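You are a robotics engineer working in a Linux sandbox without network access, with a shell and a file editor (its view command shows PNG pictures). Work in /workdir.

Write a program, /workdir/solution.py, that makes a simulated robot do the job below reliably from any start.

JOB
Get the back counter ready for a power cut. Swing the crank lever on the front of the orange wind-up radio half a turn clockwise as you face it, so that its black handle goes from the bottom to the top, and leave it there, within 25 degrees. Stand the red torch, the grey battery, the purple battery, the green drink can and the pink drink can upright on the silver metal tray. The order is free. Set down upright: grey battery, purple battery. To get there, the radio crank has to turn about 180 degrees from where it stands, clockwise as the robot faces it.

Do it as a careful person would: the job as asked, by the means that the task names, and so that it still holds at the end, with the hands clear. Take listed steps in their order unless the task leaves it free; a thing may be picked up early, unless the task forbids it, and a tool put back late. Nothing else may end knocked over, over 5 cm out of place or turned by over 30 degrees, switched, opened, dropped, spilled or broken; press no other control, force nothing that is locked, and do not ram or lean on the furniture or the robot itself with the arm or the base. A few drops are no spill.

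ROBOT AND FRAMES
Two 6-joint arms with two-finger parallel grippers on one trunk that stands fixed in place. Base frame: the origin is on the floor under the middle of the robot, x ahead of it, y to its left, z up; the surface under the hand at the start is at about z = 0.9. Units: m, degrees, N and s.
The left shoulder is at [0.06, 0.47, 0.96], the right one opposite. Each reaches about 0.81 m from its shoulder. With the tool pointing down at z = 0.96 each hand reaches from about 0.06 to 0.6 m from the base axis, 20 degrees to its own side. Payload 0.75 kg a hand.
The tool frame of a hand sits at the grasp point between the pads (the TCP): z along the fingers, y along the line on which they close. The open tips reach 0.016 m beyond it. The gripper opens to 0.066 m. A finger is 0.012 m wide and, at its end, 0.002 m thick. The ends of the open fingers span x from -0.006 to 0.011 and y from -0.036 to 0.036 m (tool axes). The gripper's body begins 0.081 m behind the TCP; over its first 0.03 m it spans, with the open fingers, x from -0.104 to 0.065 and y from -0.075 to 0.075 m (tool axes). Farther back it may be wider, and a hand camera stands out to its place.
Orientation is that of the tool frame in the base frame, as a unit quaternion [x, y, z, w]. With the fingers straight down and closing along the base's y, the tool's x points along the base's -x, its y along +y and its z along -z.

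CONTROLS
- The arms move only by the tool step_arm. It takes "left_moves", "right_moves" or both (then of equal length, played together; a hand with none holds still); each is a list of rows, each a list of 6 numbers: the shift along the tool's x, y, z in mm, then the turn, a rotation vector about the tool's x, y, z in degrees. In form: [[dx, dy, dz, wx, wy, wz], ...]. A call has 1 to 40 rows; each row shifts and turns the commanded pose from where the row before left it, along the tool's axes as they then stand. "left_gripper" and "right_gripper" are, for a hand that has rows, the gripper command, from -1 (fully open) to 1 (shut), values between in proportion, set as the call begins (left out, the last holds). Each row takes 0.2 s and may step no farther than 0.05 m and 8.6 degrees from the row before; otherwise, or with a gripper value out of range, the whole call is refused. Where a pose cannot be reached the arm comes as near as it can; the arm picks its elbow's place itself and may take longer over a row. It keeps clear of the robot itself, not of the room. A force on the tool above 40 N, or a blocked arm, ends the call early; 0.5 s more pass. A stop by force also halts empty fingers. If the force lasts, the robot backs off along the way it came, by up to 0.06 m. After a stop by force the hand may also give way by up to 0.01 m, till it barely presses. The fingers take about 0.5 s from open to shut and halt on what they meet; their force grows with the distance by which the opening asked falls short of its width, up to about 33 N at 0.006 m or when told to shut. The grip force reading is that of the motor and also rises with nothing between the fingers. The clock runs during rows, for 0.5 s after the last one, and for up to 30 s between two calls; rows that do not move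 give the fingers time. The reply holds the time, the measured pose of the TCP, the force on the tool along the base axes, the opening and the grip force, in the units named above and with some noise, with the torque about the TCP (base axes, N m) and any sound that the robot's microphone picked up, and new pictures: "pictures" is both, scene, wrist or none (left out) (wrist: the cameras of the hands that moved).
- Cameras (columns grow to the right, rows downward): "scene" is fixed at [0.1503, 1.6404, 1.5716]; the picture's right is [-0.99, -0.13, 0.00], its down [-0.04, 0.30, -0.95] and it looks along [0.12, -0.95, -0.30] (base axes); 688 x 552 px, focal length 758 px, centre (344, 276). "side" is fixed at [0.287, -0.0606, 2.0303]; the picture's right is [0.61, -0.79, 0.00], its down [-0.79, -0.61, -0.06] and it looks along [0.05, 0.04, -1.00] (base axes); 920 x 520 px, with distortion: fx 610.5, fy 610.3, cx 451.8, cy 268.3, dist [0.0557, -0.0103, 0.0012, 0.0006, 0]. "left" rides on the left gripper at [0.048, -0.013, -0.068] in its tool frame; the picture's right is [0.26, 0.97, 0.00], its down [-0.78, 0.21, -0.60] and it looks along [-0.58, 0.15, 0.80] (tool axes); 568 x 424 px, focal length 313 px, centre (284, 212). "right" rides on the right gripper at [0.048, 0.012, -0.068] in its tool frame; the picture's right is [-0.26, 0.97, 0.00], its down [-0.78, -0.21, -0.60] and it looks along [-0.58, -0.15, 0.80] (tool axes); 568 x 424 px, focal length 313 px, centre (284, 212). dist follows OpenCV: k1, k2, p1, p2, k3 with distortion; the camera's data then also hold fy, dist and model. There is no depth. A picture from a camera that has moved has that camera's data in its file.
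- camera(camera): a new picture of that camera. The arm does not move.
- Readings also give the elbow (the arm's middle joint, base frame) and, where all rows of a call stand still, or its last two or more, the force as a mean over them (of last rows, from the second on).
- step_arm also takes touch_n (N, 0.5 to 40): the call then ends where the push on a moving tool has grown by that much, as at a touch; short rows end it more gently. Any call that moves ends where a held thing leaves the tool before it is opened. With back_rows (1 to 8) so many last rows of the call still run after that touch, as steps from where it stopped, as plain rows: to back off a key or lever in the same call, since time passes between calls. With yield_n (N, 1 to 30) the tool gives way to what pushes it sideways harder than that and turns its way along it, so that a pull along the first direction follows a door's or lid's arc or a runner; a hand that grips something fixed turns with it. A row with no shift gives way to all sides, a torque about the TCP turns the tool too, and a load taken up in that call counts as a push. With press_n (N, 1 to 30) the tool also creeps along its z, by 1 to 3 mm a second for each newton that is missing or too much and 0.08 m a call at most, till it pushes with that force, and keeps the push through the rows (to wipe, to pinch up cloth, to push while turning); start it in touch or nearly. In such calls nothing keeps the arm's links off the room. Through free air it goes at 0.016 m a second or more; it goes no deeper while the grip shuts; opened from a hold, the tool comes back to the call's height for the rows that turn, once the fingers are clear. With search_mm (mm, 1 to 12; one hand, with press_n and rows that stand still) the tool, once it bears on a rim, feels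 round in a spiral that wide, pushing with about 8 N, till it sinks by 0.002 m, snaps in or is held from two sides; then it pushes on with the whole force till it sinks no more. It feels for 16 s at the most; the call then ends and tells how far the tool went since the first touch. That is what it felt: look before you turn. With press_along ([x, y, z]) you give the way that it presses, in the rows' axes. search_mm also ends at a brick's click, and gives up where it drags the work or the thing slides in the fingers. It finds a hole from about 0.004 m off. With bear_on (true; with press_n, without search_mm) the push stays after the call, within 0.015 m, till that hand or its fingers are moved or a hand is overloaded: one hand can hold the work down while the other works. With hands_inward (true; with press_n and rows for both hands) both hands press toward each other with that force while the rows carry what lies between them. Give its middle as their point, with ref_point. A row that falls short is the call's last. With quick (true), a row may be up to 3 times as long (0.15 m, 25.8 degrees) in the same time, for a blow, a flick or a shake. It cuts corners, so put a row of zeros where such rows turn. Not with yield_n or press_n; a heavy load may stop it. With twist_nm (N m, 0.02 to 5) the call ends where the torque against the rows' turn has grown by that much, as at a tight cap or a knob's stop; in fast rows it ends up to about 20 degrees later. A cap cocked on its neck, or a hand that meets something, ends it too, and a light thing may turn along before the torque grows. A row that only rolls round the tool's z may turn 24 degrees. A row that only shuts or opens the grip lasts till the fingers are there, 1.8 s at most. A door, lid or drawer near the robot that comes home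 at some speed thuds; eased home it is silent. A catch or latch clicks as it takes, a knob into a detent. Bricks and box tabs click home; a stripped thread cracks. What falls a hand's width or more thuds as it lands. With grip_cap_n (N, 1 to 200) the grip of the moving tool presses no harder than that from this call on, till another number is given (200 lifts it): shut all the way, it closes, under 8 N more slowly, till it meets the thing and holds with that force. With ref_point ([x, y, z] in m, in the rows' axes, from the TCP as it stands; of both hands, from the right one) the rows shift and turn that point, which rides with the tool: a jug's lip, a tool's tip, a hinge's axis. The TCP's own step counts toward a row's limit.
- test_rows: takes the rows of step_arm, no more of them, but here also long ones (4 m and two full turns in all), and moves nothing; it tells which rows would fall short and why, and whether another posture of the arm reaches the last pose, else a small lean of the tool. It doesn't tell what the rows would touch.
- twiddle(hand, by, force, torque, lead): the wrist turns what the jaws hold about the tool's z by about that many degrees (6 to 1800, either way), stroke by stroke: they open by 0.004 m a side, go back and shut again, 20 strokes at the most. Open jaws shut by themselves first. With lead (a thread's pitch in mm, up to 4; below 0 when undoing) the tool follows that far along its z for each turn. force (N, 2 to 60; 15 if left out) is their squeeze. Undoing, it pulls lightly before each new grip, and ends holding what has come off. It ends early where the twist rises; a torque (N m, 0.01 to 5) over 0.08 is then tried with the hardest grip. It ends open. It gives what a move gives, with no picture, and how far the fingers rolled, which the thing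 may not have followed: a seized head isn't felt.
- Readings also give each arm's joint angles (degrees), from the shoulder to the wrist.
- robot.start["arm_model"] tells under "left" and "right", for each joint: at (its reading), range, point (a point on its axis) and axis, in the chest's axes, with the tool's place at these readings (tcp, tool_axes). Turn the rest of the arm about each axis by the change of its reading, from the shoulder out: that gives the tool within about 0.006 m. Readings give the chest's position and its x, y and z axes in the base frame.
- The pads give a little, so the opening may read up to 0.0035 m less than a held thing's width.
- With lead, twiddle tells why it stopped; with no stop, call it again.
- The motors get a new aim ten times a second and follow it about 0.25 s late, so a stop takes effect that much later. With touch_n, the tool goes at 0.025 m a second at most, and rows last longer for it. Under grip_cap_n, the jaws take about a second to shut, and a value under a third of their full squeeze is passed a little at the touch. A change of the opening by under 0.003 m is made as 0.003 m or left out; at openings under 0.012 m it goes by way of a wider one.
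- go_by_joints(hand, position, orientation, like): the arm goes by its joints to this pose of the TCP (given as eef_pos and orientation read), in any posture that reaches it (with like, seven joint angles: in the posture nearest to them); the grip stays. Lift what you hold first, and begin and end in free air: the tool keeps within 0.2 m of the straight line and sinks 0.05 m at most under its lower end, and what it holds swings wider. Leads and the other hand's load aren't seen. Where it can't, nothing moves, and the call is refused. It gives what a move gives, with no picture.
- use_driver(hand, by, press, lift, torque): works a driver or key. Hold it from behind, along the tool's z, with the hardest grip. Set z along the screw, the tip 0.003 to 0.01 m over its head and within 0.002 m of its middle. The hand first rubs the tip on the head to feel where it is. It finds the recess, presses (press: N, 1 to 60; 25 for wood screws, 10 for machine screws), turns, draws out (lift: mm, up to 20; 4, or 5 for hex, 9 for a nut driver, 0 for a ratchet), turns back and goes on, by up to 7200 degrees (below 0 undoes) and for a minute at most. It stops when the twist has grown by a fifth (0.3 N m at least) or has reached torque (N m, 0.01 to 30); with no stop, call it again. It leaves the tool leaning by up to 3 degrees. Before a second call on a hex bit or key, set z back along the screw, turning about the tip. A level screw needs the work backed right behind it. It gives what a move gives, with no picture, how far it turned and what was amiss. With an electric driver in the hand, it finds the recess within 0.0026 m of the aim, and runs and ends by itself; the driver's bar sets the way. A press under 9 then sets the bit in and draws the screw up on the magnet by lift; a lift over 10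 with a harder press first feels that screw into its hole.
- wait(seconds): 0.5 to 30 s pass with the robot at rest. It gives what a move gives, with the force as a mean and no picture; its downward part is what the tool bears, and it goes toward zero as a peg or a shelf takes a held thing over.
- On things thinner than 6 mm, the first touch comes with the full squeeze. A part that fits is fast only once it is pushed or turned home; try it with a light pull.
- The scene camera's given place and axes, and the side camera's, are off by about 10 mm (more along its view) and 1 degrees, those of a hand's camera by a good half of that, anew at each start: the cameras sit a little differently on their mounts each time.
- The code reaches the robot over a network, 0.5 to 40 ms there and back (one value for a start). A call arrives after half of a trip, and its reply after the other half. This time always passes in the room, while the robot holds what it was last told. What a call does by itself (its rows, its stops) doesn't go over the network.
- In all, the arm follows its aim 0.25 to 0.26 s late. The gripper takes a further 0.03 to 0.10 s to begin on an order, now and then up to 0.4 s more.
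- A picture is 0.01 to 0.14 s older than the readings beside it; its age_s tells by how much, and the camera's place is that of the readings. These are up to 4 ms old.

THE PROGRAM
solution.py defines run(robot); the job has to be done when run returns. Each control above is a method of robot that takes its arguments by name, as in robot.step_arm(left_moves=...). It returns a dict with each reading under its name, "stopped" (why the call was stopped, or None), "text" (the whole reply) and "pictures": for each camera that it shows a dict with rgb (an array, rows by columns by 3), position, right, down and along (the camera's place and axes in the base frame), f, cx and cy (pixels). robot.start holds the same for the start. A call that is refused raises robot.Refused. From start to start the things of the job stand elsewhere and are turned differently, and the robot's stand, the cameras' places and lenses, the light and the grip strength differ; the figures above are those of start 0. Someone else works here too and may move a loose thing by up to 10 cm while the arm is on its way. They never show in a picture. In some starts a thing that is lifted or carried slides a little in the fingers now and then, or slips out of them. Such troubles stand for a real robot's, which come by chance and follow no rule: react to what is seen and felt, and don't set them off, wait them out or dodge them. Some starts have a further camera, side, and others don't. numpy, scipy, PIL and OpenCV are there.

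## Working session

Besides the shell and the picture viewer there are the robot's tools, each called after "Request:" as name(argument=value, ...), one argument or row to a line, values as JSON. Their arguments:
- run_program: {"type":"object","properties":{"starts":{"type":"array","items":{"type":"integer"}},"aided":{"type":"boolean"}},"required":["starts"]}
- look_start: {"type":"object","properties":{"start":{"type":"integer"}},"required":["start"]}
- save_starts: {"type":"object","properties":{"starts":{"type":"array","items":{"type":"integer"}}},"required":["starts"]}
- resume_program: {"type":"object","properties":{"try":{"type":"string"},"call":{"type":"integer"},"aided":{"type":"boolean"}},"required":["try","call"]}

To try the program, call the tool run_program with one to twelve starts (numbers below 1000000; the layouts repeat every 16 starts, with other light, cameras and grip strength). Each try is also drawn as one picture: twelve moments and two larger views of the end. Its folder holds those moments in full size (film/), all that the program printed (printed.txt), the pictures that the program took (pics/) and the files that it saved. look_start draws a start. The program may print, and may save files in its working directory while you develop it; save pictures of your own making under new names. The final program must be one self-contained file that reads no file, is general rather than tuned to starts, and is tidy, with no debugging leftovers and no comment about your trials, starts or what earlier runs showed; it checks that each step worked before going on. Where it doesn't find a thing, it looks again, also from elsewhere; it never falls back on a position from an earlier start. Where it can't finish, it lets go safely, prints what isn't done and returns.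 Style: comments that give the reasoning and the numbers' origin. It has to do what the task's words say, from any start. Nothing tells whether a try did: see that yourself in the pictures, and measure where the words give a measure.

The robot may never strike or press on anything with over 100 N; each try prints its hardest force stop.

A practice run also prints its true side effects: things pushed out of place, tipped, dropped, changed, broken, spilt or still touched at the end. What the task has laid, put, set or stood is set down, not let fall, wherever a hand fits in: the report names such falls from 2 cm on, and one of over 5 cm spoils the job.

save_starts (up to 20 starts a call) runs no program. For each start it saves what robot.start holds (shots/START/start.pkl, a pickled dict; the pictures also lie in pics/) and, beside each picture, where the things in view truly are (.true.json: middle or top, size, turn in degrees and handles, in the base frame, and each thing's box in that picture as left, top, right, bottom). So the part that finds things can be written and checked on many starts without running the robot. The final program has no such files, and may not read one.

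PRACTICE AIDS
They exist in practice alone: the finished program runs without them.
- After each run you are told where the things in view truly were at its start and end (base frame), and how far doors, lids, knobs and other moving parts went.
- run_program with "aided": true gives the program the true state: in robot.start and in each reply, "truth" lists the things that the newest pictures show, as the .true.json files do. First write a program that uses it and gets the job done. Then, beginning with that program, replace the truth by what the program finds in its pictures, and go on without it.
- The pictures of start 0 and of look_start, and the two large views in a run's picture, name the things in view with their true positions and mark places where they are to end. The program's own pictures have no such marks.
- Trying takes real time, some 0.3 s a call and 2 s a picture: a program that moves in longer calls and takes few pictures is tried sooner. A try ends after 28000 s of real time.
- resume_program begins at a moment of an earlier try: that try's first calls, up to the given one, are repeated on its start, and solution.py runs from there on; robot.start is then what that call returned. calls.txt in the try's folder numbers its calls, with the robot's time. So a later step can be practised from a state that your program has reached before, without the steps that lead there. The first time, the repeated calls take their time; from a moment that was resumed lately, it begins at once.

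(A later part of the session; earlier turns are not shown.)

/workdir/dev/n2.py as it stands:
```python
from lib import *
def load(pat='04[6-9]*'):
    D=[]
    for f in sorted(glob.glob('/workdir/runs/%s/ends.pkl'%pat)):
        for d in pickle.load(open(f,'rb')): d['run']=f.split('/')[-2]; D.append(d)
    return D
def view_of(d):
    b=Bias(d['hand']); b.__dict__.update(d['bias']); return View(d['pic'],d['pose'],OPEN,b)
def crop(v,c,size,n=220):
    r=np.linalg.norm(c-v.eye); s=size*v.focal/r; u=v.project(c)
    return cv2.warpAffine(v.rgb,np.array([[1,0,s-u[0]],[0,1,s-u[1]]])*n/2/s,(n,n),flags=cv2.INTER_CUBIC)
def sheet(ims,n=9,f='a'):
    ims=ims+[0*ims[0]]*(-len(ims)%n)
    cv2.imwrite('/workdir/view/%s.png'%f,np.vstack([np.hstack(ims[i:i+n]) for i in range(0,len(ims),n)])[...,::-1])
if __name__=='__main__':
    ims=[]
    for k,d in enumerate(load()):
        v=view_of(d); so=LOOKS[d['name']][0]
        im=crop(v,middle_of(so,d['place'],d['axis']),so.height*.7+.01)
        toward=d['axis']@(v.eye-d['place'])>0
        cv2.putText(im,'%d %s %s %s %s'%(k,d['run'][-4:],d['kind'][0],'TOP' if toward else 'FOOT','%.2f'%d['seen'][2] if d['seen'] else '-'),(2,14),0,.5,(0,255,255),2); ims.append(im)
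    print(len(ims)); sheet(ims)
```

```bash
cd /workdir && cat src/60_scene.py src/50_reach.py dev/hook.py
```

```text
# ---------------------------------------------------------------- what is known of the counter

class Thing:
    """One of the five things: where it is believed to be, how far that may be off, and its axis
    from the foot to the top."""

    def __init__(self, name, place, error, axis=UP):
        self.name, self.solid, self.place, self.error, self.axis = name, LOOKS[name][0], place, error, axis
        self.lost = False

    def top(self):
        return 2 * middle_of(self.solid, self.place, self.axis)[2] - TOP

    def prism(self, margin=0.0):
        half = (self.solid.height / 2 - 0.6 * self.solid.radius, 0) if lies(self.axis) else (0, 0)
        return prism(self.place, half, self.solid.radius + 0.5 * self.error + margin, top=self.top() + margin / 2,
                     yaw=float(np.radians(heading(self.axis))))

    def patch(self, view):
        """The outline of the part of a picture that it may take up."""
        ends = middle_of(self.solid, self.place, self.axis) + np.array([[-0.5], [0.5]]) * self.solid.height * self.axis
        around = unit(np.cross(self.axis, [[1, 0, 1], [1, 1, 1], [0, 1, 1], [-1, 1, 1]]))
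        corners = ends[:, None] + (self.solid.radius + self.error) * np.r_[around, -around]
        return cv2.convexHull(np.int32(np.clip(view.project(corners.reshape(-1, 3)), -2000, 2000)))


class Scene:
    """What is known of the counter, kept up to date from every picture."""

    def __init__(self):
        self.things, self.boxes = {}, {}
        self.tray = self.pivot = None
        self.pivot_error, self.angle = 0.03, 0.0
        self.failed = defaultdict(list)     # for each step, the grasps that didn't work
        self.fetches = Counter()            # for each thing, how often it was laid down again

    def from_tray(self, local):
        spots = self.tray[0] + 1j * self.tray[1] + np.exp(1j * self.tray[2]) * (local[..., 0] + 1j * local[..., 1])
        return np.stack([spots.real, spots.imag, TOP + 0 * spots.real], -1)

    def to_tray(self, place):
        local = (place[0] - self.tray[0] + 1j * (place[1] - self.tray[1])) * np.exp(-1j * self.tray[2])
        return np.array([local.real, local.imag])

    def tray_outline(self):
        return prism(self.tray, TRAY_FLOOR + 0.015, yaw=self.tray[2])

    def edge(self):
        """The counter's front edge; the radio is bolted down 0.435 behind it."""
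        return self.pivot[0] - 0.435

    def prisms(self):
        return {name: thing.prism() for name, thing in self.things.items()}

    def box_prisms(self):
        return [prism(pose, np.array(BOXES[name][1:3]) / 2, radius=0.008, top=TOP + BOXES[name][3], yaw=pose[2])
                for name, pose in self.boxes.items()]

    def obstacles(self, held=None):
        """What a route keeps off. A hand on its way is less sure of its place than one that has
        looked and settled, and a touch is enough to topple a thing, so these get a wide berth."""
        return [*self.fixtures(), *(thing.prism(0.02) for thing in self.things.values() if thing.name != held)]

    def fixtures(self, crank=True):
        """Everything but the five things. The counter's height is known better than any seen place,
        so it is given a few millimetres low, which weighs its gap accordingly."""
        x, y, _ = self.pivot
        found = [prism((x + 0.1, 0), (0.53, 2), top=TOP - 0.006),
                 prism((x + 0.3, 0), (0.1, 2), top=3),                                  # wall
                 prism((x + 0.2, y + 0.7), (0.1, 0.4), bottom=1.15, top=3),             # key cabinet
                 prism((x + 0.044, y + 0.035), (0.044, 0.105), top=1.085),              # radio
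                 prism((x + 0.08, y + 0.035), (0.01, 0.105), top=1.22),                 # its aerial
                 prism((x - 0.012, y + 0.11), radius=0.018, bottom=1.02, top=1.05)]     # its power switch
        if crank:
            side = CRANK_RADIUS * crank_arm(self.angle)[1] / 2
            found.append(prism((x - 0.04, y + side), (0.04, 0.012 + abs(side)), top=PIVOT_HEIGHT + 0.062))
        for local, half in (((0.187, 0), (0.008, 0.13)), ((0, 0.127), (0.19, 0.008))):
            rims = self.from_tray(np.outer([1, -1], local))
            found += [prism(middle, half, top=TOP + 0.016, yaw=self.tray[2]) for middle in rims]
        return found + self.box_prisms()

    def missing(self, name):
        return name not in self.things or self.things[name].lost

    def on_tray(self, name):
        if self.missing(name) or lies(self.things[name].axis):
            return False
        thing = self.things[name]
        return bool((abs(self.to_tray(thing.place)) < TRAY_FLOOR - thing.solid.radius + 0.008).all())

    def plausible(self, sighting):
        """A fair match, not a part of the radio, and no farther off than someone may have moved it."""
        name, (x, y, _) = sighting.name, sighting.place - self.pivot
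        return (sighting.score > 0.62 and sighting.enough and sighting.range < 0.7
                and not (x > -0.03 and abs(y - 0.035) < 0.15 + x)
                and (self.missing(name) or level_distance(sighting.place, self.things[name].place) < 0.15))

    def sightings(self, view):
        """The best reading of one picture: no thing twice, and no two things in one patch of it.
        Only a thing that has gone missing is looked for lying down. Its colours there may as well be
        those of one that stands, so the outline decides."""
        rated = []
        for name in LOOKS:
            thing = self.things.get(name)
            if thing and view.shows(at_height(thing.place, 0.2 * TOP + 0.8 * thing.top())):
                rated.append((0.1, fit_thing(view, name, thing.place, thing.axis, thing.error + 0.005)))
            if thing and (thing.lost or lies(thing.axis)):
                for place, axis in lying_seeds(view, name, thing):
                    both = fit_thing(view, name, place, axis), fit_thing(view, name, place)
                    rated.append((0.0, max(both, key=lambda sighting: sighting.edges)))
            rated += [(0.0, fit_thing(view, name, *seed)) for seed in standing_seeds(view, name)]
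        kept = []
        for _, sighting in sorted(rated, key=lambda entry: -entry[0] - entry[1].score):
            if self.plausible(sighting) and not any(
                    other.name == sighting.name or sighting.overlap(other) > 0.55
                    or level_distance(other.place, sighting.place) < 0.03 for other in kept):
                kept.append(sighting)
        return kept

    def see_things(self, views):
        """Take in what some pictures show of the five things. Gives the nearest sighting of each."""
        def support(group):     # rims, tags and half-hidden things can pass for one that lies
            return sum((s.score - (0.7 if lies(s.axis) else 0.5)) / s.error for s in group)

        found, nearest = [sighting for view in views for sighting in self.sightings(view)], {}
        for name in LOOKS:
            own = [sighting for sighting in found if sighting.name == name]
            groups = [[b for b in own if b.agrees(a)] for a in own if a.clear or not self.missing(name)]
            group = max(groups, key=support, default=None)
            if not group:
                continue
            best = min(group, key=lambda sighting: sighting.error)
            place = np.average([s.place for s in group], 0, [s.error ** -2 for s in group])
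            if not self.missing(name) and best.agrees(self.things[name]):
                thing = self.things[name]
                place = np.average([place, thing.place], 0, [best.error ** -2, thing.error ** -2])
                error = min(best.error, thing.error)
            elif any(sighting.clear for sighting in group) and (best.sure or self.missing(name)):
                error = best.error      # a new place needs more proof than a known one
            else:
                continue
            self.things[name], nearest[name] = Thing(name, place, error, best.axis if lies(best.axis) else UP), best
            for sighting in group:
                if sighting.score > 0.85 and sighting.seen > 0.55 and not lies(sighting.axis):
                    sighting.view.bias.learn(sighting.view, np.cross(sighting.axis, UP)[:2])
        return nearest

    def without_things(self, views):
        return [view.align().without([thing.patch(view) for thing in self.things.values()]) for view in views]

    def see_boxes(self, view):
        """Correct the boxes' places by a close picture. From high up these can be 0.02 off, which is
        all the room that a finger has between a box and a thing beside it."""
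        for name, known in self.boxes.items():
            score, pose = fit_box(self.without_things([view]), name, known, 0.025)
            if score > 0.25:
                self.boxes[name] = pose

    def find_tray(self, views):
        """Where some pictures show the tray, and whether that is clearly not where it was."""
        views = self.without_things(views)
        (here, _), (there, pose) = (fit_box(views, "tray", self.tray, within) for within in (0.012, 0.12))
        error = max(place_error(view, at_height(pose, TOP)) for view in views)
        return pose, there > here + 0.12 * len(views) and level_distance(pose, self.tray) > 2 * error

    def see_radio(self, view):
        """Take in the radio if the picture shows it clearly."""
        sighting = RadioSighting(view, self.pivot, self.pivot_error + 0.005)
        if sighting.score < 0.42:
            return None
        if sighting.score > 0.5:
            view.bias.learn(view, sighting.tilt)
        if sighting.error < self.pivot_error + 0.002:
            self.pivot, self.pivot_error = sighting.place, sighting.error
        self.angle = sighting.angle
        return sighting

# ---------------------------------------------------------------- reach and clearance

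SAG = 0.008     # how far under its aim a moving hand may well be


def risk(gap):
    """Cost of a gap: 1 at a touch, and falling by e with each usual error of the hand's place."""
    return np.exp(np.minimum(-gap / 0.008, 6))


def arm_shape(hand, poses):
    """Elbow and wrist for tool poses, and how much reach is left (m; a joint's degree counts 2 mm)."""
    x, y, z = np.moveaxis(tool_axes(poses * [1, 1, 1, 1, 1, 0]), -1, 0)
    wrist = poses[..., :3] - WRIST_TO_TCP * z
    span, (elbow, angles) = wrist - SHOULDER[hand], elbow_for(hand, wrist)
    length, forearm, side = np.linalg.norm(span, axis=-1), unit(wrist - elbow), unit(np.cross(UP, span))
    bend = np.degrees(np.arccos(np.clip((forearm * z).sum(-1), -1, 1)))
    swivel = np.degrees(np.arctan2((z * side).sum(-1), (z * np.cross(side, forearm)).sum(-1)))
    roll = np.degrees(np.arctan2((forearm * y).sum(-1), -(forearm * x).sum(-1))) + poses[..., 5]
    # The wrist also keeps away from being straight, where it would have to flip over.
    degrees = np.min([81 - np.degrees(angles[..., 0]), 126 - bend, bend - 5, 125 - abs(swivel), 175 - abs(roll)], 0)
    # Near a straight elbow, its friction reads as a force that can stop the arm in free air.
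    short = UPPER_ARM + FOREARM - 0.002 - length
    spare = np.min([2 * short, 0.6 * short, span[..., 0] - 0.03, length - 0.15, 0.002 * degrees], 0)
    return elbow, wrist, spare


def stretch(hand, poses):
    """From the shoulder to the wrist."""
    return np.linalg.norm(backed(poses, WRIST_TO_TCP)[..., :3] - SHOULDER[hand], axis=-1)


def braced(hand, pose, force, lead=(0, 0)):
    """The (point, axes) to command so that the tool, held at a pose, pushes with a force. The joints
    give way like springs; their N m a radian are fitted to the lag that the readings show. The
    shoulder and the elbow are sent further by their `lead`."""
    point, axes = pose[:3], tool_axes(pose)
    elbow, wrist, _ = arm_shape(hand, pose)
    shoulder, (forearm, hinge, _) = SHOULDER[hand], wrist_joints(hand, point, axes).T
    side = unit(np.cross(UP, wrist - shoulder))
    for joint, axis, stiffness, extra in ((wrist, hinge, 60, 0), (wrist, forearm, 60, 0), (elbow, side, 250, lead[1]),
                                          (shoulder, side, 190, lead[0]), (shoulder, UP, 210, 0)):
        give = turn(axis * (np.cross(pose[:3] - joint, force) @ axis / stiffness + extra))
        point, axes = joint + give @ (point - joint), give @ axes
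    return point, axes


def hand_balls(hand, width):
    """Balls (x, y, z, radius in the tool frame) that cover the fingers, the body and the camera."""
    finger = [(0.002, 0.002, 0.009, 0.006), (0.001, 0.005, -0.005, 0.01), (0, 0.008, -0.022, 0.015),
              (0, 0.015, -0.042, 0.021), (0, 0.02, -0.065, 0.025)]
    body = [(-0.008, 0.055, -0.1, 0.024), (0.016, 0.055, -0.1, 0.022), (0, 0.025, -0.105, 0.03)]
    return np.array([(x, s * (width / 2 + y), z, r) for x, y, z, r in finger for s in (1, -1)]
                    + [(x, s * y, z, r) for x, y, z, r in body for s in (1, -1)]
                    + [(0.053, 0.013 * INWARD[hand], -0.076, 0.016), (0.042, 0.013 * INWARD[hand], -0.1, 0.016),
                       (-0.082, 0, -0.103, 0.03), (-0.065, 0, -0.12, 0.028), (-0.035, 0, -0.13, 0.025),
                       (0, 0, -0.135, 0.035), (0, 0, -0.165, 0.035), (0, 0, -0.2, 0.035)])


def prism(middle, half=(0, 0), radius=0.0, bottom=0.0, top=TOP, yaw=0.0):
    """An upright obstacle: a rectangle grown by a radius."""
    return (float(middle[0]), float(middle[1]), yaw, *half, radius, bottom, top)


def level_gap(obstacle, x, y):
    """Level distance from places to a prism's outline."""
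    middle_x, middle_y, yaw, half_x, half_y, radius = np.float32(obstacle[:6])
    u, v = x - middle_x, y - middle_y
    if half_x or half_y:
        u, v = (np.maximum(abs(u * np.cos(yaw) + v * np.sin(yaw)) - half_x, 0),
                np.maximum(abs(v * np.cos(yaw) - u * np.sin(yaw)) - half_y, 0))
    return np.sqrt(u * u + v * v) - radius


class Sweep:
    """The room that an arm takes at many poses."""

    def __init__(self, hand, poses, balls):
        tcp, axes = poses[..., :3], tool_axes(poses)
        elbow, wrist, self.spare = arm_shape(hand, poses)
        forearm = wrist[..., None, :] + np.linspace(0.15, 1, 7)[:, None] * (elbow - wrist)[..., None, :]
        centres = np.concatenate([tcp[..., None, :] + balls[:, :3] @ np.swapaxes(axes, -1, -2), forearm], -2)
        self.x, self.y, self.z = np.ascontiguousarray(np.moveaxis(centres, -1, 0), np.float32)
        self.radii = np.float32(np.r_[balls[:, 3], np.full(7, 0.035)])

    def gap(self, obstacle):
        """Least distance to a prism, for each pose."""
        bottom, top = np.float32(obstacle[6:])
        level, over = level_gap(obstacle, self.x, self.y), np.maximum(self.z - top, bottom - self.z)
        outside = np.sqrt(np.maximum(level, 0) ** 2 + np.maximum(over, 0) ** 2)
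        return (outside + np.minimum(np.maximum(level, over), 0) - self.radii).min(-1)

    def cost(self, obstacles):
        return risk(self.spare) + sum(risk(self.gap(obstacle)) for obstacle in obstacles)


def to_polar(hand, poses):
    """Poses as (radius, bearing, z, azimuth less bearing, lean, roll) about the arm's shoulder.
    Straight lines in these numbers are what the arm does most easily."""
    span = poses[..., :3] - SHOULDER[hand]
    polar = poses.copy()
    polar[..., 0], polar[..., 1] = np.hypot(span[..., 0], span[..., 1]), heading(span)
    polar[..., 3] -= polar[..., 1]
    return polar


def from_polar(hand, polar):
    poses, bearing = np.array(polar, float), np.radians(np.asarray(polar)[..., 1])
    poses[..., 3] += poses[..., 1]
    poses[..., :2] = SHOULDER[hand][:2] + poses[..., :1] * np.stack([np.cos(bearing), np.sin(bearing)], -1)
    return poses


def within_reach(hand, poses):
    """The poses, each nudged as little as will do to be one that the arm reaches."""
    polar, nudges = to_polar(hand, poses), np.r_[np.eye(6), -np.eye(6)] * [0.002, 0, 0, 0.5, 0.5, 1]
    for _ in range(80):
        short = arm_shape(hand, from_polar(hand, polar))[2] < 0
        if not short.any():
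            break
        polar[short] += nudges[arm_shape(hand, from_polar(hand, polar[short, None] + nudges))[2].argmax(1)]
    return from_polar(hand, polar)


def find_route(hand, start, goal, balls, obstacles, edge=None):
    """Poses from start to goal by way of two free corners. For a load, the counter's edge is given:
    it stays behind that and low where it can, so that it comes to no harm if it slips."""
    ends = to_polar(hand, np.array([start, goal]))
    metres = np.array([1, np.radians(ends[:, 0].mean()), 1, 0.002, 0.002, 0.001])

    def routes(rows, count):
        corners = ends[0] + np.array([[0], [0.2], [0.8], [1]]) * (ends[1] - ends[0]) + np.zeros((len(rows), 1, 1))
        corners[:, 1:3, :5] += rows.reshape(-1, 2, 5) / metres[:5]
        corners[..., 2] = np.maximum(corners[..., 2], ends[:, 2].min())
        legs = corners[:, :3, None] + np.linspace(0, 1, count + 1)[1:, None] * np.diff(corners, axis=1)[:, :, None]
        lengths = np.linalg.norm(np.diff(corners, axis=1) * metres, axis=-1)
        return from_polar(hand, legs.reshape(len(rows), -1, 6)), np.repeat(lengths / count, count, 1)

    def score(rows):
        poses, steps = routes(rows, 9)
        cost = Sweep(hand, shifted(poses, -SAG * UP), balls).cost(obstacles)
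        if edge is not None:
            cost += 0.25 * ramp(poses[..., 2] - ends[:, 2].max(), 0, 0.04) + 0.4 * ramp(poses[..., 0] - edge, 0.07, 0)
        return -cost.max(1) - ((cost + 0.02) * steps).sum(1) / 0.05

    spread = np.tile([0.04, 0.04, 0.03, 0.02, 0.01], 2)
    searches = [maximise(score, np.tile([inward, 0, up, 0, 0], 2), spread, 8, 64)
                for inward, up in ((0, 0), (-0.04, 0.1))]
    row = max([(score(np.zeros((1, 10)))[0] + 0.05, np.zeros(10)), *searches], key=lambda result: result[0])[1]
    return routes(row[None], 9)[0][0]

# ================= DEBUG HOOK
import pickle, time, traceback, inspect
np.set_printoptions(precision=3, suppress=True, linewidth=220)
_LOG=[]; _F=open('trace.txt','w'); _T={}
def dbg(*a): print('[%d]'%len(_LOG),*a,file=_F,flush=True)
def mm(v): return '('+' '.join('%.1f'%(1000*x) for x in np.ravel(v))+')'
class _Rob:
    def __init__(s,r): s.r=r; s.start=r.start; s.Refused=r.Refused; s.keep('start',{},r.start)
    def keep(s,name,kw,rep):
        _LOG.append((name,kw,rep)); _T['last']=rep
        if rep.get('truth'): _T['truth']=rep['truth']
        if rep.get('stopped'): dbg('STOPPED',rep['stopped'][8:110])
        return rep
    def __getattr__(s,name): return lambda **kw: s.keep(name,kw,getattr(s.r,name)(**kw))
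_TN={'red torch':'torch','grey battery':'torch battery','purple battery':'torch battery','green can':'drink can','pink can':'drink can'}
def _near(name,p):
    c=[t for t in _T.get('truth',[]) if t['name']==_TN.get(name,name)]
    return min(c,key=lambda t:level_distance(t['centre'],p)) if c else None
def _wrap(cls,name,after=None,before=None):
    f=getattr(cls,name)
    def g(s,*a,**k):
        if before: before(s,*a,**k)
        r=f(s,*a,**k)
        if after: after(s,r,*a,**k)
        return r
    setattr(cls,name,g)
def _play(s,r,*a,**k):
    L=_T['last']
    who=[f.function for f in inspect.stack(0)[2:10] if f.function not in('g','follow','push','look_from','<listcomp>')][:2]
    dbg('  ',s.hand[0],'/'.join(who[::-1]),'t%.0f'%L['time'],'(%.0f %.0f %.1f)'%tuple(1000*s.tcp),'lag',mm(s.tcp-s.command[0]),'r%.1f'%np.degrees(np.linalg.norm(turn_vector(s.axes@s.command[1].T))),'F','%.0f,%.0f,%.0f'%tuple(L[s.hand+'_ft_force']),'w%.1f g%.0f'%(1000*s.width,L[s.hand+'_finger_force']),*(['ang %.0f'%_T['job'].scene.angle,'push %.0f'%_T['job'].push,s.pose[3:].round(),'q',np.round(L[s.hand+'_joint angles'])[[1,3]]] if 'wind' in who else []))
_wrap(Arm,'play',_play)
_wrap(Arm,'follow',lambda s,r,*a,**k:(_F.seek(_F.tell()-1),print(' off',mm(s.tcp-s.pose[:3]),file=_F)))
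def _bias(b): return np.degrees(np.linalg.solve(b.weights,b.evidence)).round(1)
def _st(s,r,views):
    for n,g in r.items():
        t=_near(n,g.place)
        dbg('see',n,'%.2f seen %.2f rng %.2f'%(g.score,g.seen,g.range),'at',mm(s.things[n].place[:2]),*(['err',mm((g.place-t['centre'])[:2]),'tilt',t['tilt']] if t else []),*(['LIES %.0f %.0f'%(heading(g.axis),np.degrees(g.axis[2]))] if lies(g.axis) else ['axis',np.degrees(g.axis[:2]).round(1)]),'bias',_bias(g.view.bias))
_wrap(Scene,'see_things',_st)
def _sr(r,_,view,*a):
    t=_near('radio crank',r.place)
    dbg('radio','%.2f %.0f'%(r.score,r.angle),mm(r.place),'handle',mm(r.handle),*([t['now'],mm(r.handle-t['handles'][0])] if t else []),'tilt',np.degrees(r.tilt).round(1),'bias',_bias(view.bias))
_wrap(RadioSighting,'__init__',_sr)
_fb=fit_box
def fit_box(views,name,*a):
    q,T=r=_fb(views,name,*a); t=name=='tray' and _near('baking tray',T)
    dbg('box',name,'%.2f'%q,T,*([mm(T[:2]-t['centre'][:2]),'%.1f'%((np.degrees(T[2])-t['yaw']+90)%180-90)] if t else [])); return r
_plan=plan
def plan(scene,todo,*a):
    st=r=_plan(scene,todo,*a); dbg('PLAN',['%s%s %.2f'%(x.name[:6],x.hand[0],x.cost) for x in st],st[0].take,st[0].put); return r
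_run=run
def run(robot):
    _wrap(Job,'__init__',lambda s,r,*a:_T.__setitem__('job',s))
    try: _run(_Rob(robot))
    except Exception: dbg(traceback.format_exc()); raise
    finally:
        pickle.dump(_LOG,open('log.pkl','wb')); print('calls',len(_LOG),'time',_T['last']['time'],'cpu %.0f'%time.process_time())
_wrap(Job,'pick',lambda s,r,arm,*a:dbg('picked roll %.1f'%r.grasp[5],'floor',mm(r.floor),'droop %.2f'%np.degrees(arm.droop[0])))
_ft=fit_thing
def fit_thing(view,name,place,axis=UP,trust=None):
    c=_ft(view,name,place,axis,trust)
    if trust==0.004: dbg('hover check %.2f seen %.2f'%(c.score,c.seen),mm((c.place-place)[:2]))
    return c
_wrap(Job,'set_down',lambda s,r,arm,load:dbg('contact',mm(arm.tcp[2]-load.floor-load.depth(arm.axes))),lambda s,arm,load:dbg('carried at',mm(arm.tcp[2]-load.floor-load.depth(arm.axes))))
def _ls(s,r,view):
    t=_near(s.thing.name,view.tcp); dbg('in hand',mm(view.tcp[2]+(view.tool@s.middle)[2]),*(['true',mm(t['centre'][2]),'tilt',t['tilt']] if t else []))
_wrap(Load,'sight',_ls)
def _sb(s,*a): Exception.__init__(s,*a); dbg('SETBACK',*a)
Setback.__init__=_sb
```

View /workdir/view/a.png

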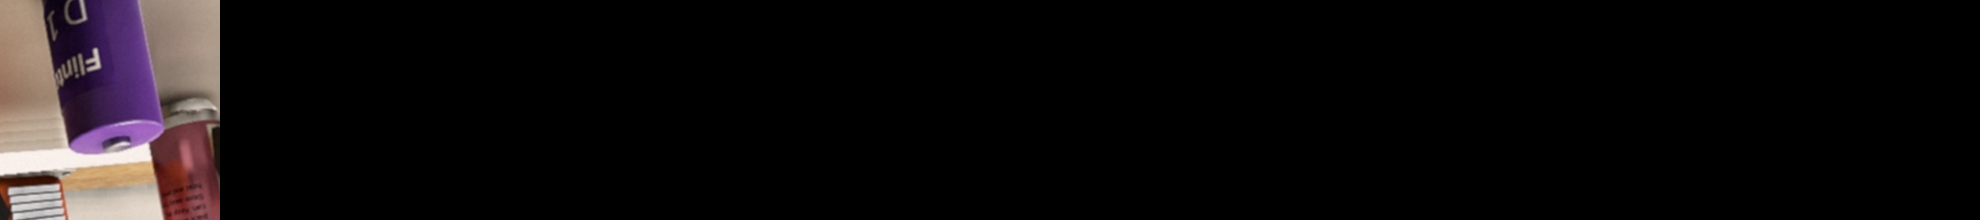

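View /workdir/view/b.png

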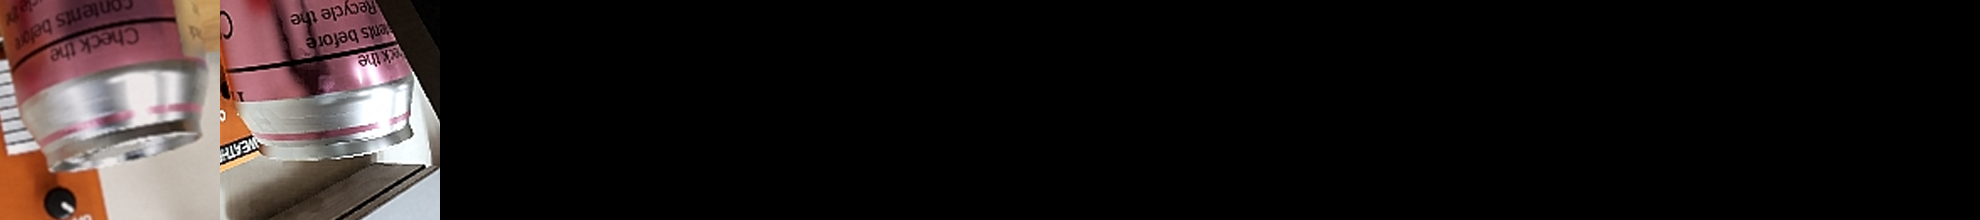

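```bash
cd /workdir && cat dev/n14.py; echo ------; cat dev/n15.py; ls; ls runs | tail -30
```

```text
from n2 import *
import json
out={}; IM=[]
for f in sorted(glob.glob('/workdir/runs/04[236]*/log.pkl')+glob.glob('/workdir/runs/03[56]*/log.pkl')):
    L=pickle.load(open(f,'rb'))
    for i,(name,kw,rep) in enumerate(L):
      for h in HANDS:
        if h not in rep.get('pictures',{}) or not .05<rep[h+'_width']<.058: continue
        v=None
        for t in rep.get('truth') or []:
            c=np.array(t['centre'])
            if t['name']=='torch battery' and t['tilt']<5 and c[2]>.932 and c[2]<.936 and .055<np.linalg.norm(c-rep[h+'_eef_pos'])<.1 and level_distance(c,rep[h+'_eef_pos'])>.03:
                v=v or View(rep['pictures'][h],(np.array(rep[h+'_eef_pos']),Rotation.from_quat(rep[h+'_orientation']).as_matrix()),rep[h+'_width'],Bias(h))
                g=max((fit_thing(v,n,c,UP,.012) for n in ('grey battery','purple battery')),key=lambda g:g.score)
                if g.score>.62: out.setdefault(g.name,[]).append('%+.1f'%top_mark(g)); top_mark(g)<.3 and (print(f,i,g.score,g.seen),IM.append(crop(v,g.foot+g.axis*LOOKS[g.name][0].height,.04)))
for k,x in out.items(): print(k,*sorted(x,key=float))
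IM and sheet(IM,9,sys.argv[1])
------
from n2 import *
import json
out={}; IM=[]
for f in sorted(glob.glob('/workdir/runs/04[236]*/log.pkl')+glob.glob('/workdir/runs/03[56]*/log.pkl')):
    L=pickle.load(open(f,'rb'))
    for i,(name,kw,rep) in enumerate(L):
      for h in HANDS:
        if h not in rep.get('pictures',{}) or not rep[h+'_width']>.063: continue
        v=None
        for t in rep.get('truth') or []:
            c=np.array(t['centre'])
            if t['name']=='drink can' and t['tilt']<5 and .969<c[2]<.973 and .09<np.linalg.norm(c-rep[h+'_eef_pos'])<.15 and level_distance(c,rep[h+'_eef_pos'])>.03:
                v=v or View(rep['pictures'][h],(np.array(rep[h+'_eef_pos']),Rotation.from_quat(rep[h+'_orientation']).as_matrix()),rep[h+'_width'],Bias(h))
                g=max((fit_thing(v,n,c,UP,.012) for n in ('green can','pink can')),key=lambda g:g.score)
                if g.score>.62: out.setdefault(g.name,[]).append('%+.1f'%top_mark(g)); top_mark(g)<.3 and (print(f,i,g.score,g.seen),IM.append(crop(v,g.foot+g.axis*LOOKS[g.name][0].height,.04)))
for k,x in out.items(): print(k,*sorted(x,key=float))
IM and sheet(IM,9,sys.argv[1])
__pycache__
dev
exp
pics
runs
shots
solution.py
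src
src_v1
src_v10
src_v11
src_v2
src_v3
src_v4
src_v5
src_v6
src_v7
src_v8
src_v9
start0
tools
view
044_start2002
044_start2003
044_start2004
044_start2005
044_start2006
044_start2007
044_start2008
044_start2009
044_start2010
044_start2011
045_start2012
045_start2013
045_start2014
045_start2015
045_start2016
045_start2017
045_start2018
045_start2019
045_start2020
045_start2021
045_start2022
045_start2023
046_start1000
046_start1001
046_start1003
046_start1004
046_start1006
046_start1007
046_start1008
046_start1011
```

```bash
cd /workdir && cat runs/045_start2013/printed.txt | head -40; ls runs/045_start2013; grep -n "" runs/045_start2013/calls.txt | sed -n 1,5p; grep -c "" runs/045_start2013/calls.txt; grep -n -i "left the tool\|stopped" runs/045_start2013/calls.txt | head; grep -l "left the tool" runs/*/trace.txt | wc -l
```

```text
Setback (red torch): the red torch doesn't show where it was
While carrying the grey battery: stopped in row 13 (right hand): the held thing left the tool; the commanded pose is now the measured one
The grey battery has slid 4 mm in the fingers.
Setback (grey battery): stopped in row 12 (right hand): the held thing left the tool; the commanded pose is now the measured one
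Setback (grey battery): stopped in row 16 (right hand): the held thing left the tool; the commanded pose is now the measured one
Setback (grey battery): the grey battery doesn't show where it was put
Done: the crank is at the top and the things are on the tray.
calls.txt
film
film.png
pics
printed.txt
solution.py
1:1 3.8 s step_arm
2:2 5.9 s step_arm
3:3 8.0 s step_arm
4:4 11.9 s step_arm
5:5 14.1 s step_arm
348
8
```

```bash
cd /workdir && for f in $(grep -l "left the tool\|slipped out" runs/*/trace.txt); do echo "== $f"; grep -n -B3 -A4 "STOPPED.*left the tool" $f | cut -c1-170 | head -24; done 2>/dev/null | head -150
```

```text
== runs/011_start4/trace.txt
131-[105]    r pick/shift t241 (517 -237 944.6) lag (1.5 0.2 1.9) r1.0 F 1,3,6 w53.8 g0
132-[106]    r pick/fingers t244 (518 -237 943.4) lag (2.7 -0.4 0.7) r1.1 F 1,2,5 w29.3 g21
133-[107]    r rise/shift t246 (514 -240 955.2) lag (-0.8 -3.0 -25.5) r2.2 F 1,-1,-11 w29.3 g21
134:[108] STOPPED  (right hand): the held thing left the tool; the commanded pose is now the measured one
135-[108]    r rise/shift t248 (516 -238 985.0) lag (0.0 0.0 0.0) r0.0 F 1,-0,-0 w0.0 g15
136-[108] tray [0.485 0.14  1.762] (10.4 -5.3) -1.1 {'basket': array([ 0.61 , -0.496,  0.019]), 'cash box': array([0.689, 0.915, 3.127])} [0.687 0.146 0.985]
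137-[109]    r park/travel t254 (170 -311 1271.1) lag (-4.3 -4.9 1.1) r1.2 F -6,-4,-18 w0.0 g15
138-[110]    l view_tray/travel t258 (389 214 1179.9) lag (-1.5 0.4 -0.1) r0.5 F -15,10,-16 w65.5 g0
== runs/019_start37/trace.txt
304-[234]    l rise/shift t489 (484 272 996.5) lag (-2.1 0.2 -22.9) r2.5 F 1,-2,-15 w57.6 g19
305-[235]    l rise/shift t491 (485 272 1024.0) lag (-1.4 0.5 -23.6) r2.6 F 2,-1,-15 w57.6 g18
306-[235] hover check 0.51 seen 0.41 side (-1.4) ahead (0.4) up (0.3)
307:[236] STOPPED  (left hand): the held thing left the tool; the commanded pose is now the measured one
308-[236]    l stand_on_tray/carry t494 (413 199 1051.3) lag (0.0 0.0 0.0) r0.0 F -2,1,6 w4.2 g4
309-[236] SETBACK stopped in row 9 (left hand): the held thing left the tool; the commanded pose is now the measured one
310-[237]    l withdraw/fingers t496 (414 200 1051.0) lag (0.3 1.1 -0.3) r0.4 F -4,2,-1 w65.6 g0
311-[238]    l work/withdraw t498 (397 217 1086.1) lag (0.6 -1.4 -16.1) r2.0 F 0,-2,-10 w65.6 g0
== runs/022_start32/trace.txt
78-[58]    l swing_crank/wind t138 (630 136 961.4) lag (-10.5 -21.2 -54.6) r5.1 F 6,-15,-12 w21.9 g14 ang 53 push 21 [ 1. 56. 20.] q [40. 66.]
79-[59]    l swing_crank/wind t139 (633 137 968.7) lag (-7.8 -17.6 -58.7) r5.1 F 9,-17,-13 w21.9 g13 ang 60 push 21 [ 2. 59. 27.] q [40. 66.]
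80-[60]    l swing_crank/wind t140 (635 138 977.3) lag (-6.4 -10.5 -61.8) r5.4 F -7,-1,-18 w21.9 g14 ang 68 push 21 [ 4. 62. 36.] q [40. 66.]
81:[61] STOPPED in row 3 (left hand): the held thing left the tool; the commanded pose is now the measured one
82-[62]    l swing_crank/wind t144 (640 138 1010.6) lag (0.1 -0.3 -4.6) r0.5 F 0,0,4 w0.0 g25 ang 80 push 20 [ 6. 65. 47.] q [39. 64.]
83-[62] SETBACK the crank's handle slipped out
84-[63]    l swing_crank/leave_handle t145 (640 138 1007.5) lag (0.3 -0.1 -3.1) r0.2 F 0,-0,5 w0.0 g25
85-[64]    l leave_handle/fingers t146 (641 139 1003.9) lag (0.7 1.4 -6.7) r0.5 F 4,-3,6 w51.8 g0
== runs/022_start43/trace.txt
== runs/024_start47/trace.txt
584-[411] picked roll 17.4 floor (894.5) droop 1.30
585-[412]    l rise/shift t984 (462 529 949.1) lag (-3.0 4.4 -28.4) r3.3 F 3,1,-12 w56.5 g19 off (-2.4 4.3 -8.7)
586-[413]    l rise/shift t986 (462 529 958.3) lag (-2.3 4.5 -28.3) r3.3 F 1,0,-12 w56.5 g19 off (-2.1 4.3 -8.6)
587:[414] STOPPED in row 5 (left hand): the held thing left the tool; the commanded pose is now the measured one
588-[415]    l bring/carry t989 (463 515 969.0) lag (-0.1 0.0 0.3) r0.1 F -1,-1,7 w0.0 g26
589-[415] SETBACK stopped in row 5 (left hand): the held thing left the tool; the commanded pose is now the measured one
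590-[416]    l withdraw/fingers t991 (463 515 966.3) lag (-0.3 0.2 -2.4) r0.6 F -4,-1,3 w66.0 g0
591-[418]    l rise/shift t994 (466 516 1048.5) lag (0.9 0.0 -1.6) r0.0 F -0,0,5 w66.0 g0
== runs/027_start54/trace.txt
321-[219]    l lift/look t457 (378 442 1031.4) lag (-0.4 1.1 -16.4) r2.4 F 4,-2,-14 w57.0 g20
322-[219] in hand (985.4) true (972.0) tilt 1
323-[220]    l rise/shift t458 (379 442 1051.0) lag (0.9 1.1 -15.3) r2.4 F 4,-0,-14 w57.0 g21 off (0.7 1.1 -0.1)
324:[221] STOPPED in row 12 (left hand): the held thing left the tool; the commanded pose is now the measured one
325-[222]    l bring/carry t462 (394 359 1054.8) lag (-0.2 0.0 -0.5) r0.2 F -1,-1,3 w0.0 g11
326-[222] SETBACK stopped in row 12 (left hand): the held thing left the tool; the commanded pose is now the measured one
327-[223]    l withdraw/fingers t464 (394 359 1054.6) lag (-0.2 0.1 -0.7) r0.3 F -2,1,3 w65.9 g0
328-[224]    l rise/shift t466 (392 360 1089.7) lag (-1.9 1.1 -5.6) r0.8 F -9,5,-8 w65.9 g0 off (-2.1 1.2 -0.5)
== runs/036_start150/trace.txt
162-[105]    r bring/carry t286 (455 38 964.8) lag (0.1 -1.4 -36.5) r3.7 F -2,-1,-13 w57.3 g19 off (0.9 -0.0 -13.1)
163-[106]    r lift/look t287 (455 38 964.8) lag (0.1 -1.4 -36.5) r3.7 F -0,-0,-14 w57.3 g19
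164-[106] in hand (964.8) true (967.0) tilt 90
165:[107] STOPPED in row 26 (right hand): the held thing left the tool; the commanded pose is now the measured one
166-[108]    r bring/carry t294 (433 30 989.8) lag (-0.8 0.0 -3.4) r0.3 F 1,2,5 w9.6 g0
167-[108] SETBACK stopped in row 26 (right hand): the held thing left the tool; the commanded pose is now the measured one
168-[109]    r withdraw/fingers t296 (433 30 986.1) lag (-1.1 -0.3 -7.1) r0.9 F -6,-6,1 w65.7 g0
169-[110]    r rise/shift t299 (435 30 1077.3) lag (0.4 -1.6 -13.3) r1.3 F -17,-19,-9 w65.7 g0 off (1.5 -0.3 -16.4)
--
315-[205]    r rise/shift t552 (442 -280 972.4) lag (-3.3 -1.9 -19.9) r2.9 F -0,0,-12 w32.1 g19 off (-2.0 -1.1 -1.1)
316-[206]    r lift/look t553 (442 -280 972.5) lag (-3.3 -2.0 -19.8) r2.9 F 1,2,-12 w32.1 g19
317-[206] in hand (961.8) true (966.0) tilt 0
318:[207] STOPPED in row 14 (right hand): the held thing left the tool; the commanded pose is now the measured one
319-[208]    r bring/carry t558 (418 -187 980.8) lag (0.2 -0.2 -0.4) r0.1 F -0,1,5 w0.0 g26
320-[208] SETBACK stopped in row 14 (right hand): the held thing left the tool; the commanded pose is now the measured one
321-[209]    r withdraw/fingers t560 (418 -187 979.7) lag (-0.3 -0.5 -1.5) r0.3 F -2,-1,3 w65.7 g0
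322-[210]    r rise/shift t564 (418 -188 1087.3) lag (2.3 1.2 -21.6) r2.8 F -0,0,-10 w65.7 g0 off (-0.6 -1.3 -3.8)
== runs/042_start1003/trace.txt
207-[116]    r pick/fingers t291 (425 -216 1033.0) lag (0.2 1.0 6.8) r0.7 F -1,-1,2 w50.7 g18
208-[117]    r __init__/look t292 (425 -216 1033.0) lag (0.2 1.0 6.8) r0.7 F -1,-1,1 w50.7 g18
209-[117] picked roll 1.7 floor (898.0) droop 0.09
210:[118] STOPPED in row 6 (right hand): the held thing left the tool; the commanded pose is now the measured one
211-[119]    r rise/shift t296 (426 -216 1070.2) lag (-0.2 0.1 -0.4) r0.0 F -0,0,6 w0.0 g7
212-[119] SETBACK stopped in row 6 (right hand): the held thing left the tool; the commanded pose is now the measured one
213-[120]    r withdraw/fingers t298 (427 -217 1070.8) lag (0.5 -0.4 0.2) r0.3 F 2,1,2 w66.0 g0
214-[121]    r rise/shift t300 (427 -217 1079.3) lag (1.0 0.5 -19.5) r2.6 F 2,1,-8 w66.0 g0 off (0.2 -0.3 -10.1)
== runs/043_start1006/trace.txt
324-[198]    r lift/look t460 (567 -300 974.6) lag (-2.3 1.2 -18.2) r2.1 F 10,8,-6 w32.0 g20
325-[198] in hand (954.9) true (931.0) tilt 0
326-[199]    r rise/shift t461 (566 -300 982.1) lag (-3.2 1.4 -21.7) r2.5 F -1,0,-10 w32.0 g20 off (-2.1 1.8 -8.3)
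327:[200] STOPPED in row 19 (right hand): the held thing left the tool; the commanded pose is now the measured one
328-[201]    r bring/carry t467 (535 -197 982.2) lag (0.1 -0.1 -2.9) r0.3 F 1,0,4 w0.3 g0
329-[201] SETBACK stopped in row 19 (right hand): the held thing left the tool; the commanded pose is now the measured one
330-[202]    r withdraw/fingers t468 (534 -197 981.2) lag (-0.2 -0.5 -3.9) r0.4 F 3,2,4 w66.0 g0
331-[203]    r rise/shift t472 (535 -197 1076.3) lag (-0.6 -1.1 -13.5) r1.5 F -12,-11,-9 w66.0 g0 off (0.6 -0.1 -14.7)
--
486-[296]    r pick/fingers t681 (360 -156 925.6) lag (-0.1 -2.1 -0.5) r0.3 F -2,-3,3 w52.5 g33
487-[297]    r __init__/look t682 (360 -156 925.6) lag (-0.1 -2.1 -0.5) r0.3 F -2,-2,4 w52.5 g32
488-[297] picked roll -0.8 floor (899.8) droop 1.05
489:[298] STOPPED in row 6 (right hand): the held thing left the tool; the commanded pose is now the measured one
490-[299]    r rise/shift t685 (362 -154 968.6) lag (0.0 0.0 0.0) r0.1 F -1,-1,6 w0.0 g23
491-[299] SETBACK stopped in row 6 (right hand): the held thing left the tool; the commanded pose is now the measured one
492-[300]    r withdraw/fingers t687 (362 -154 966.3) lag (-0.1 -0.8 -2.3) r0.4 F -1,-1,3 w65.5 g0
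493-[301]    r rise/shift t691 (361 -155 1088.8) lag (2.7 0.8 -18.9) r2.6 F -0,1,-8 w65.5 g0 off (-0.5 -0.9 -3.5)
```

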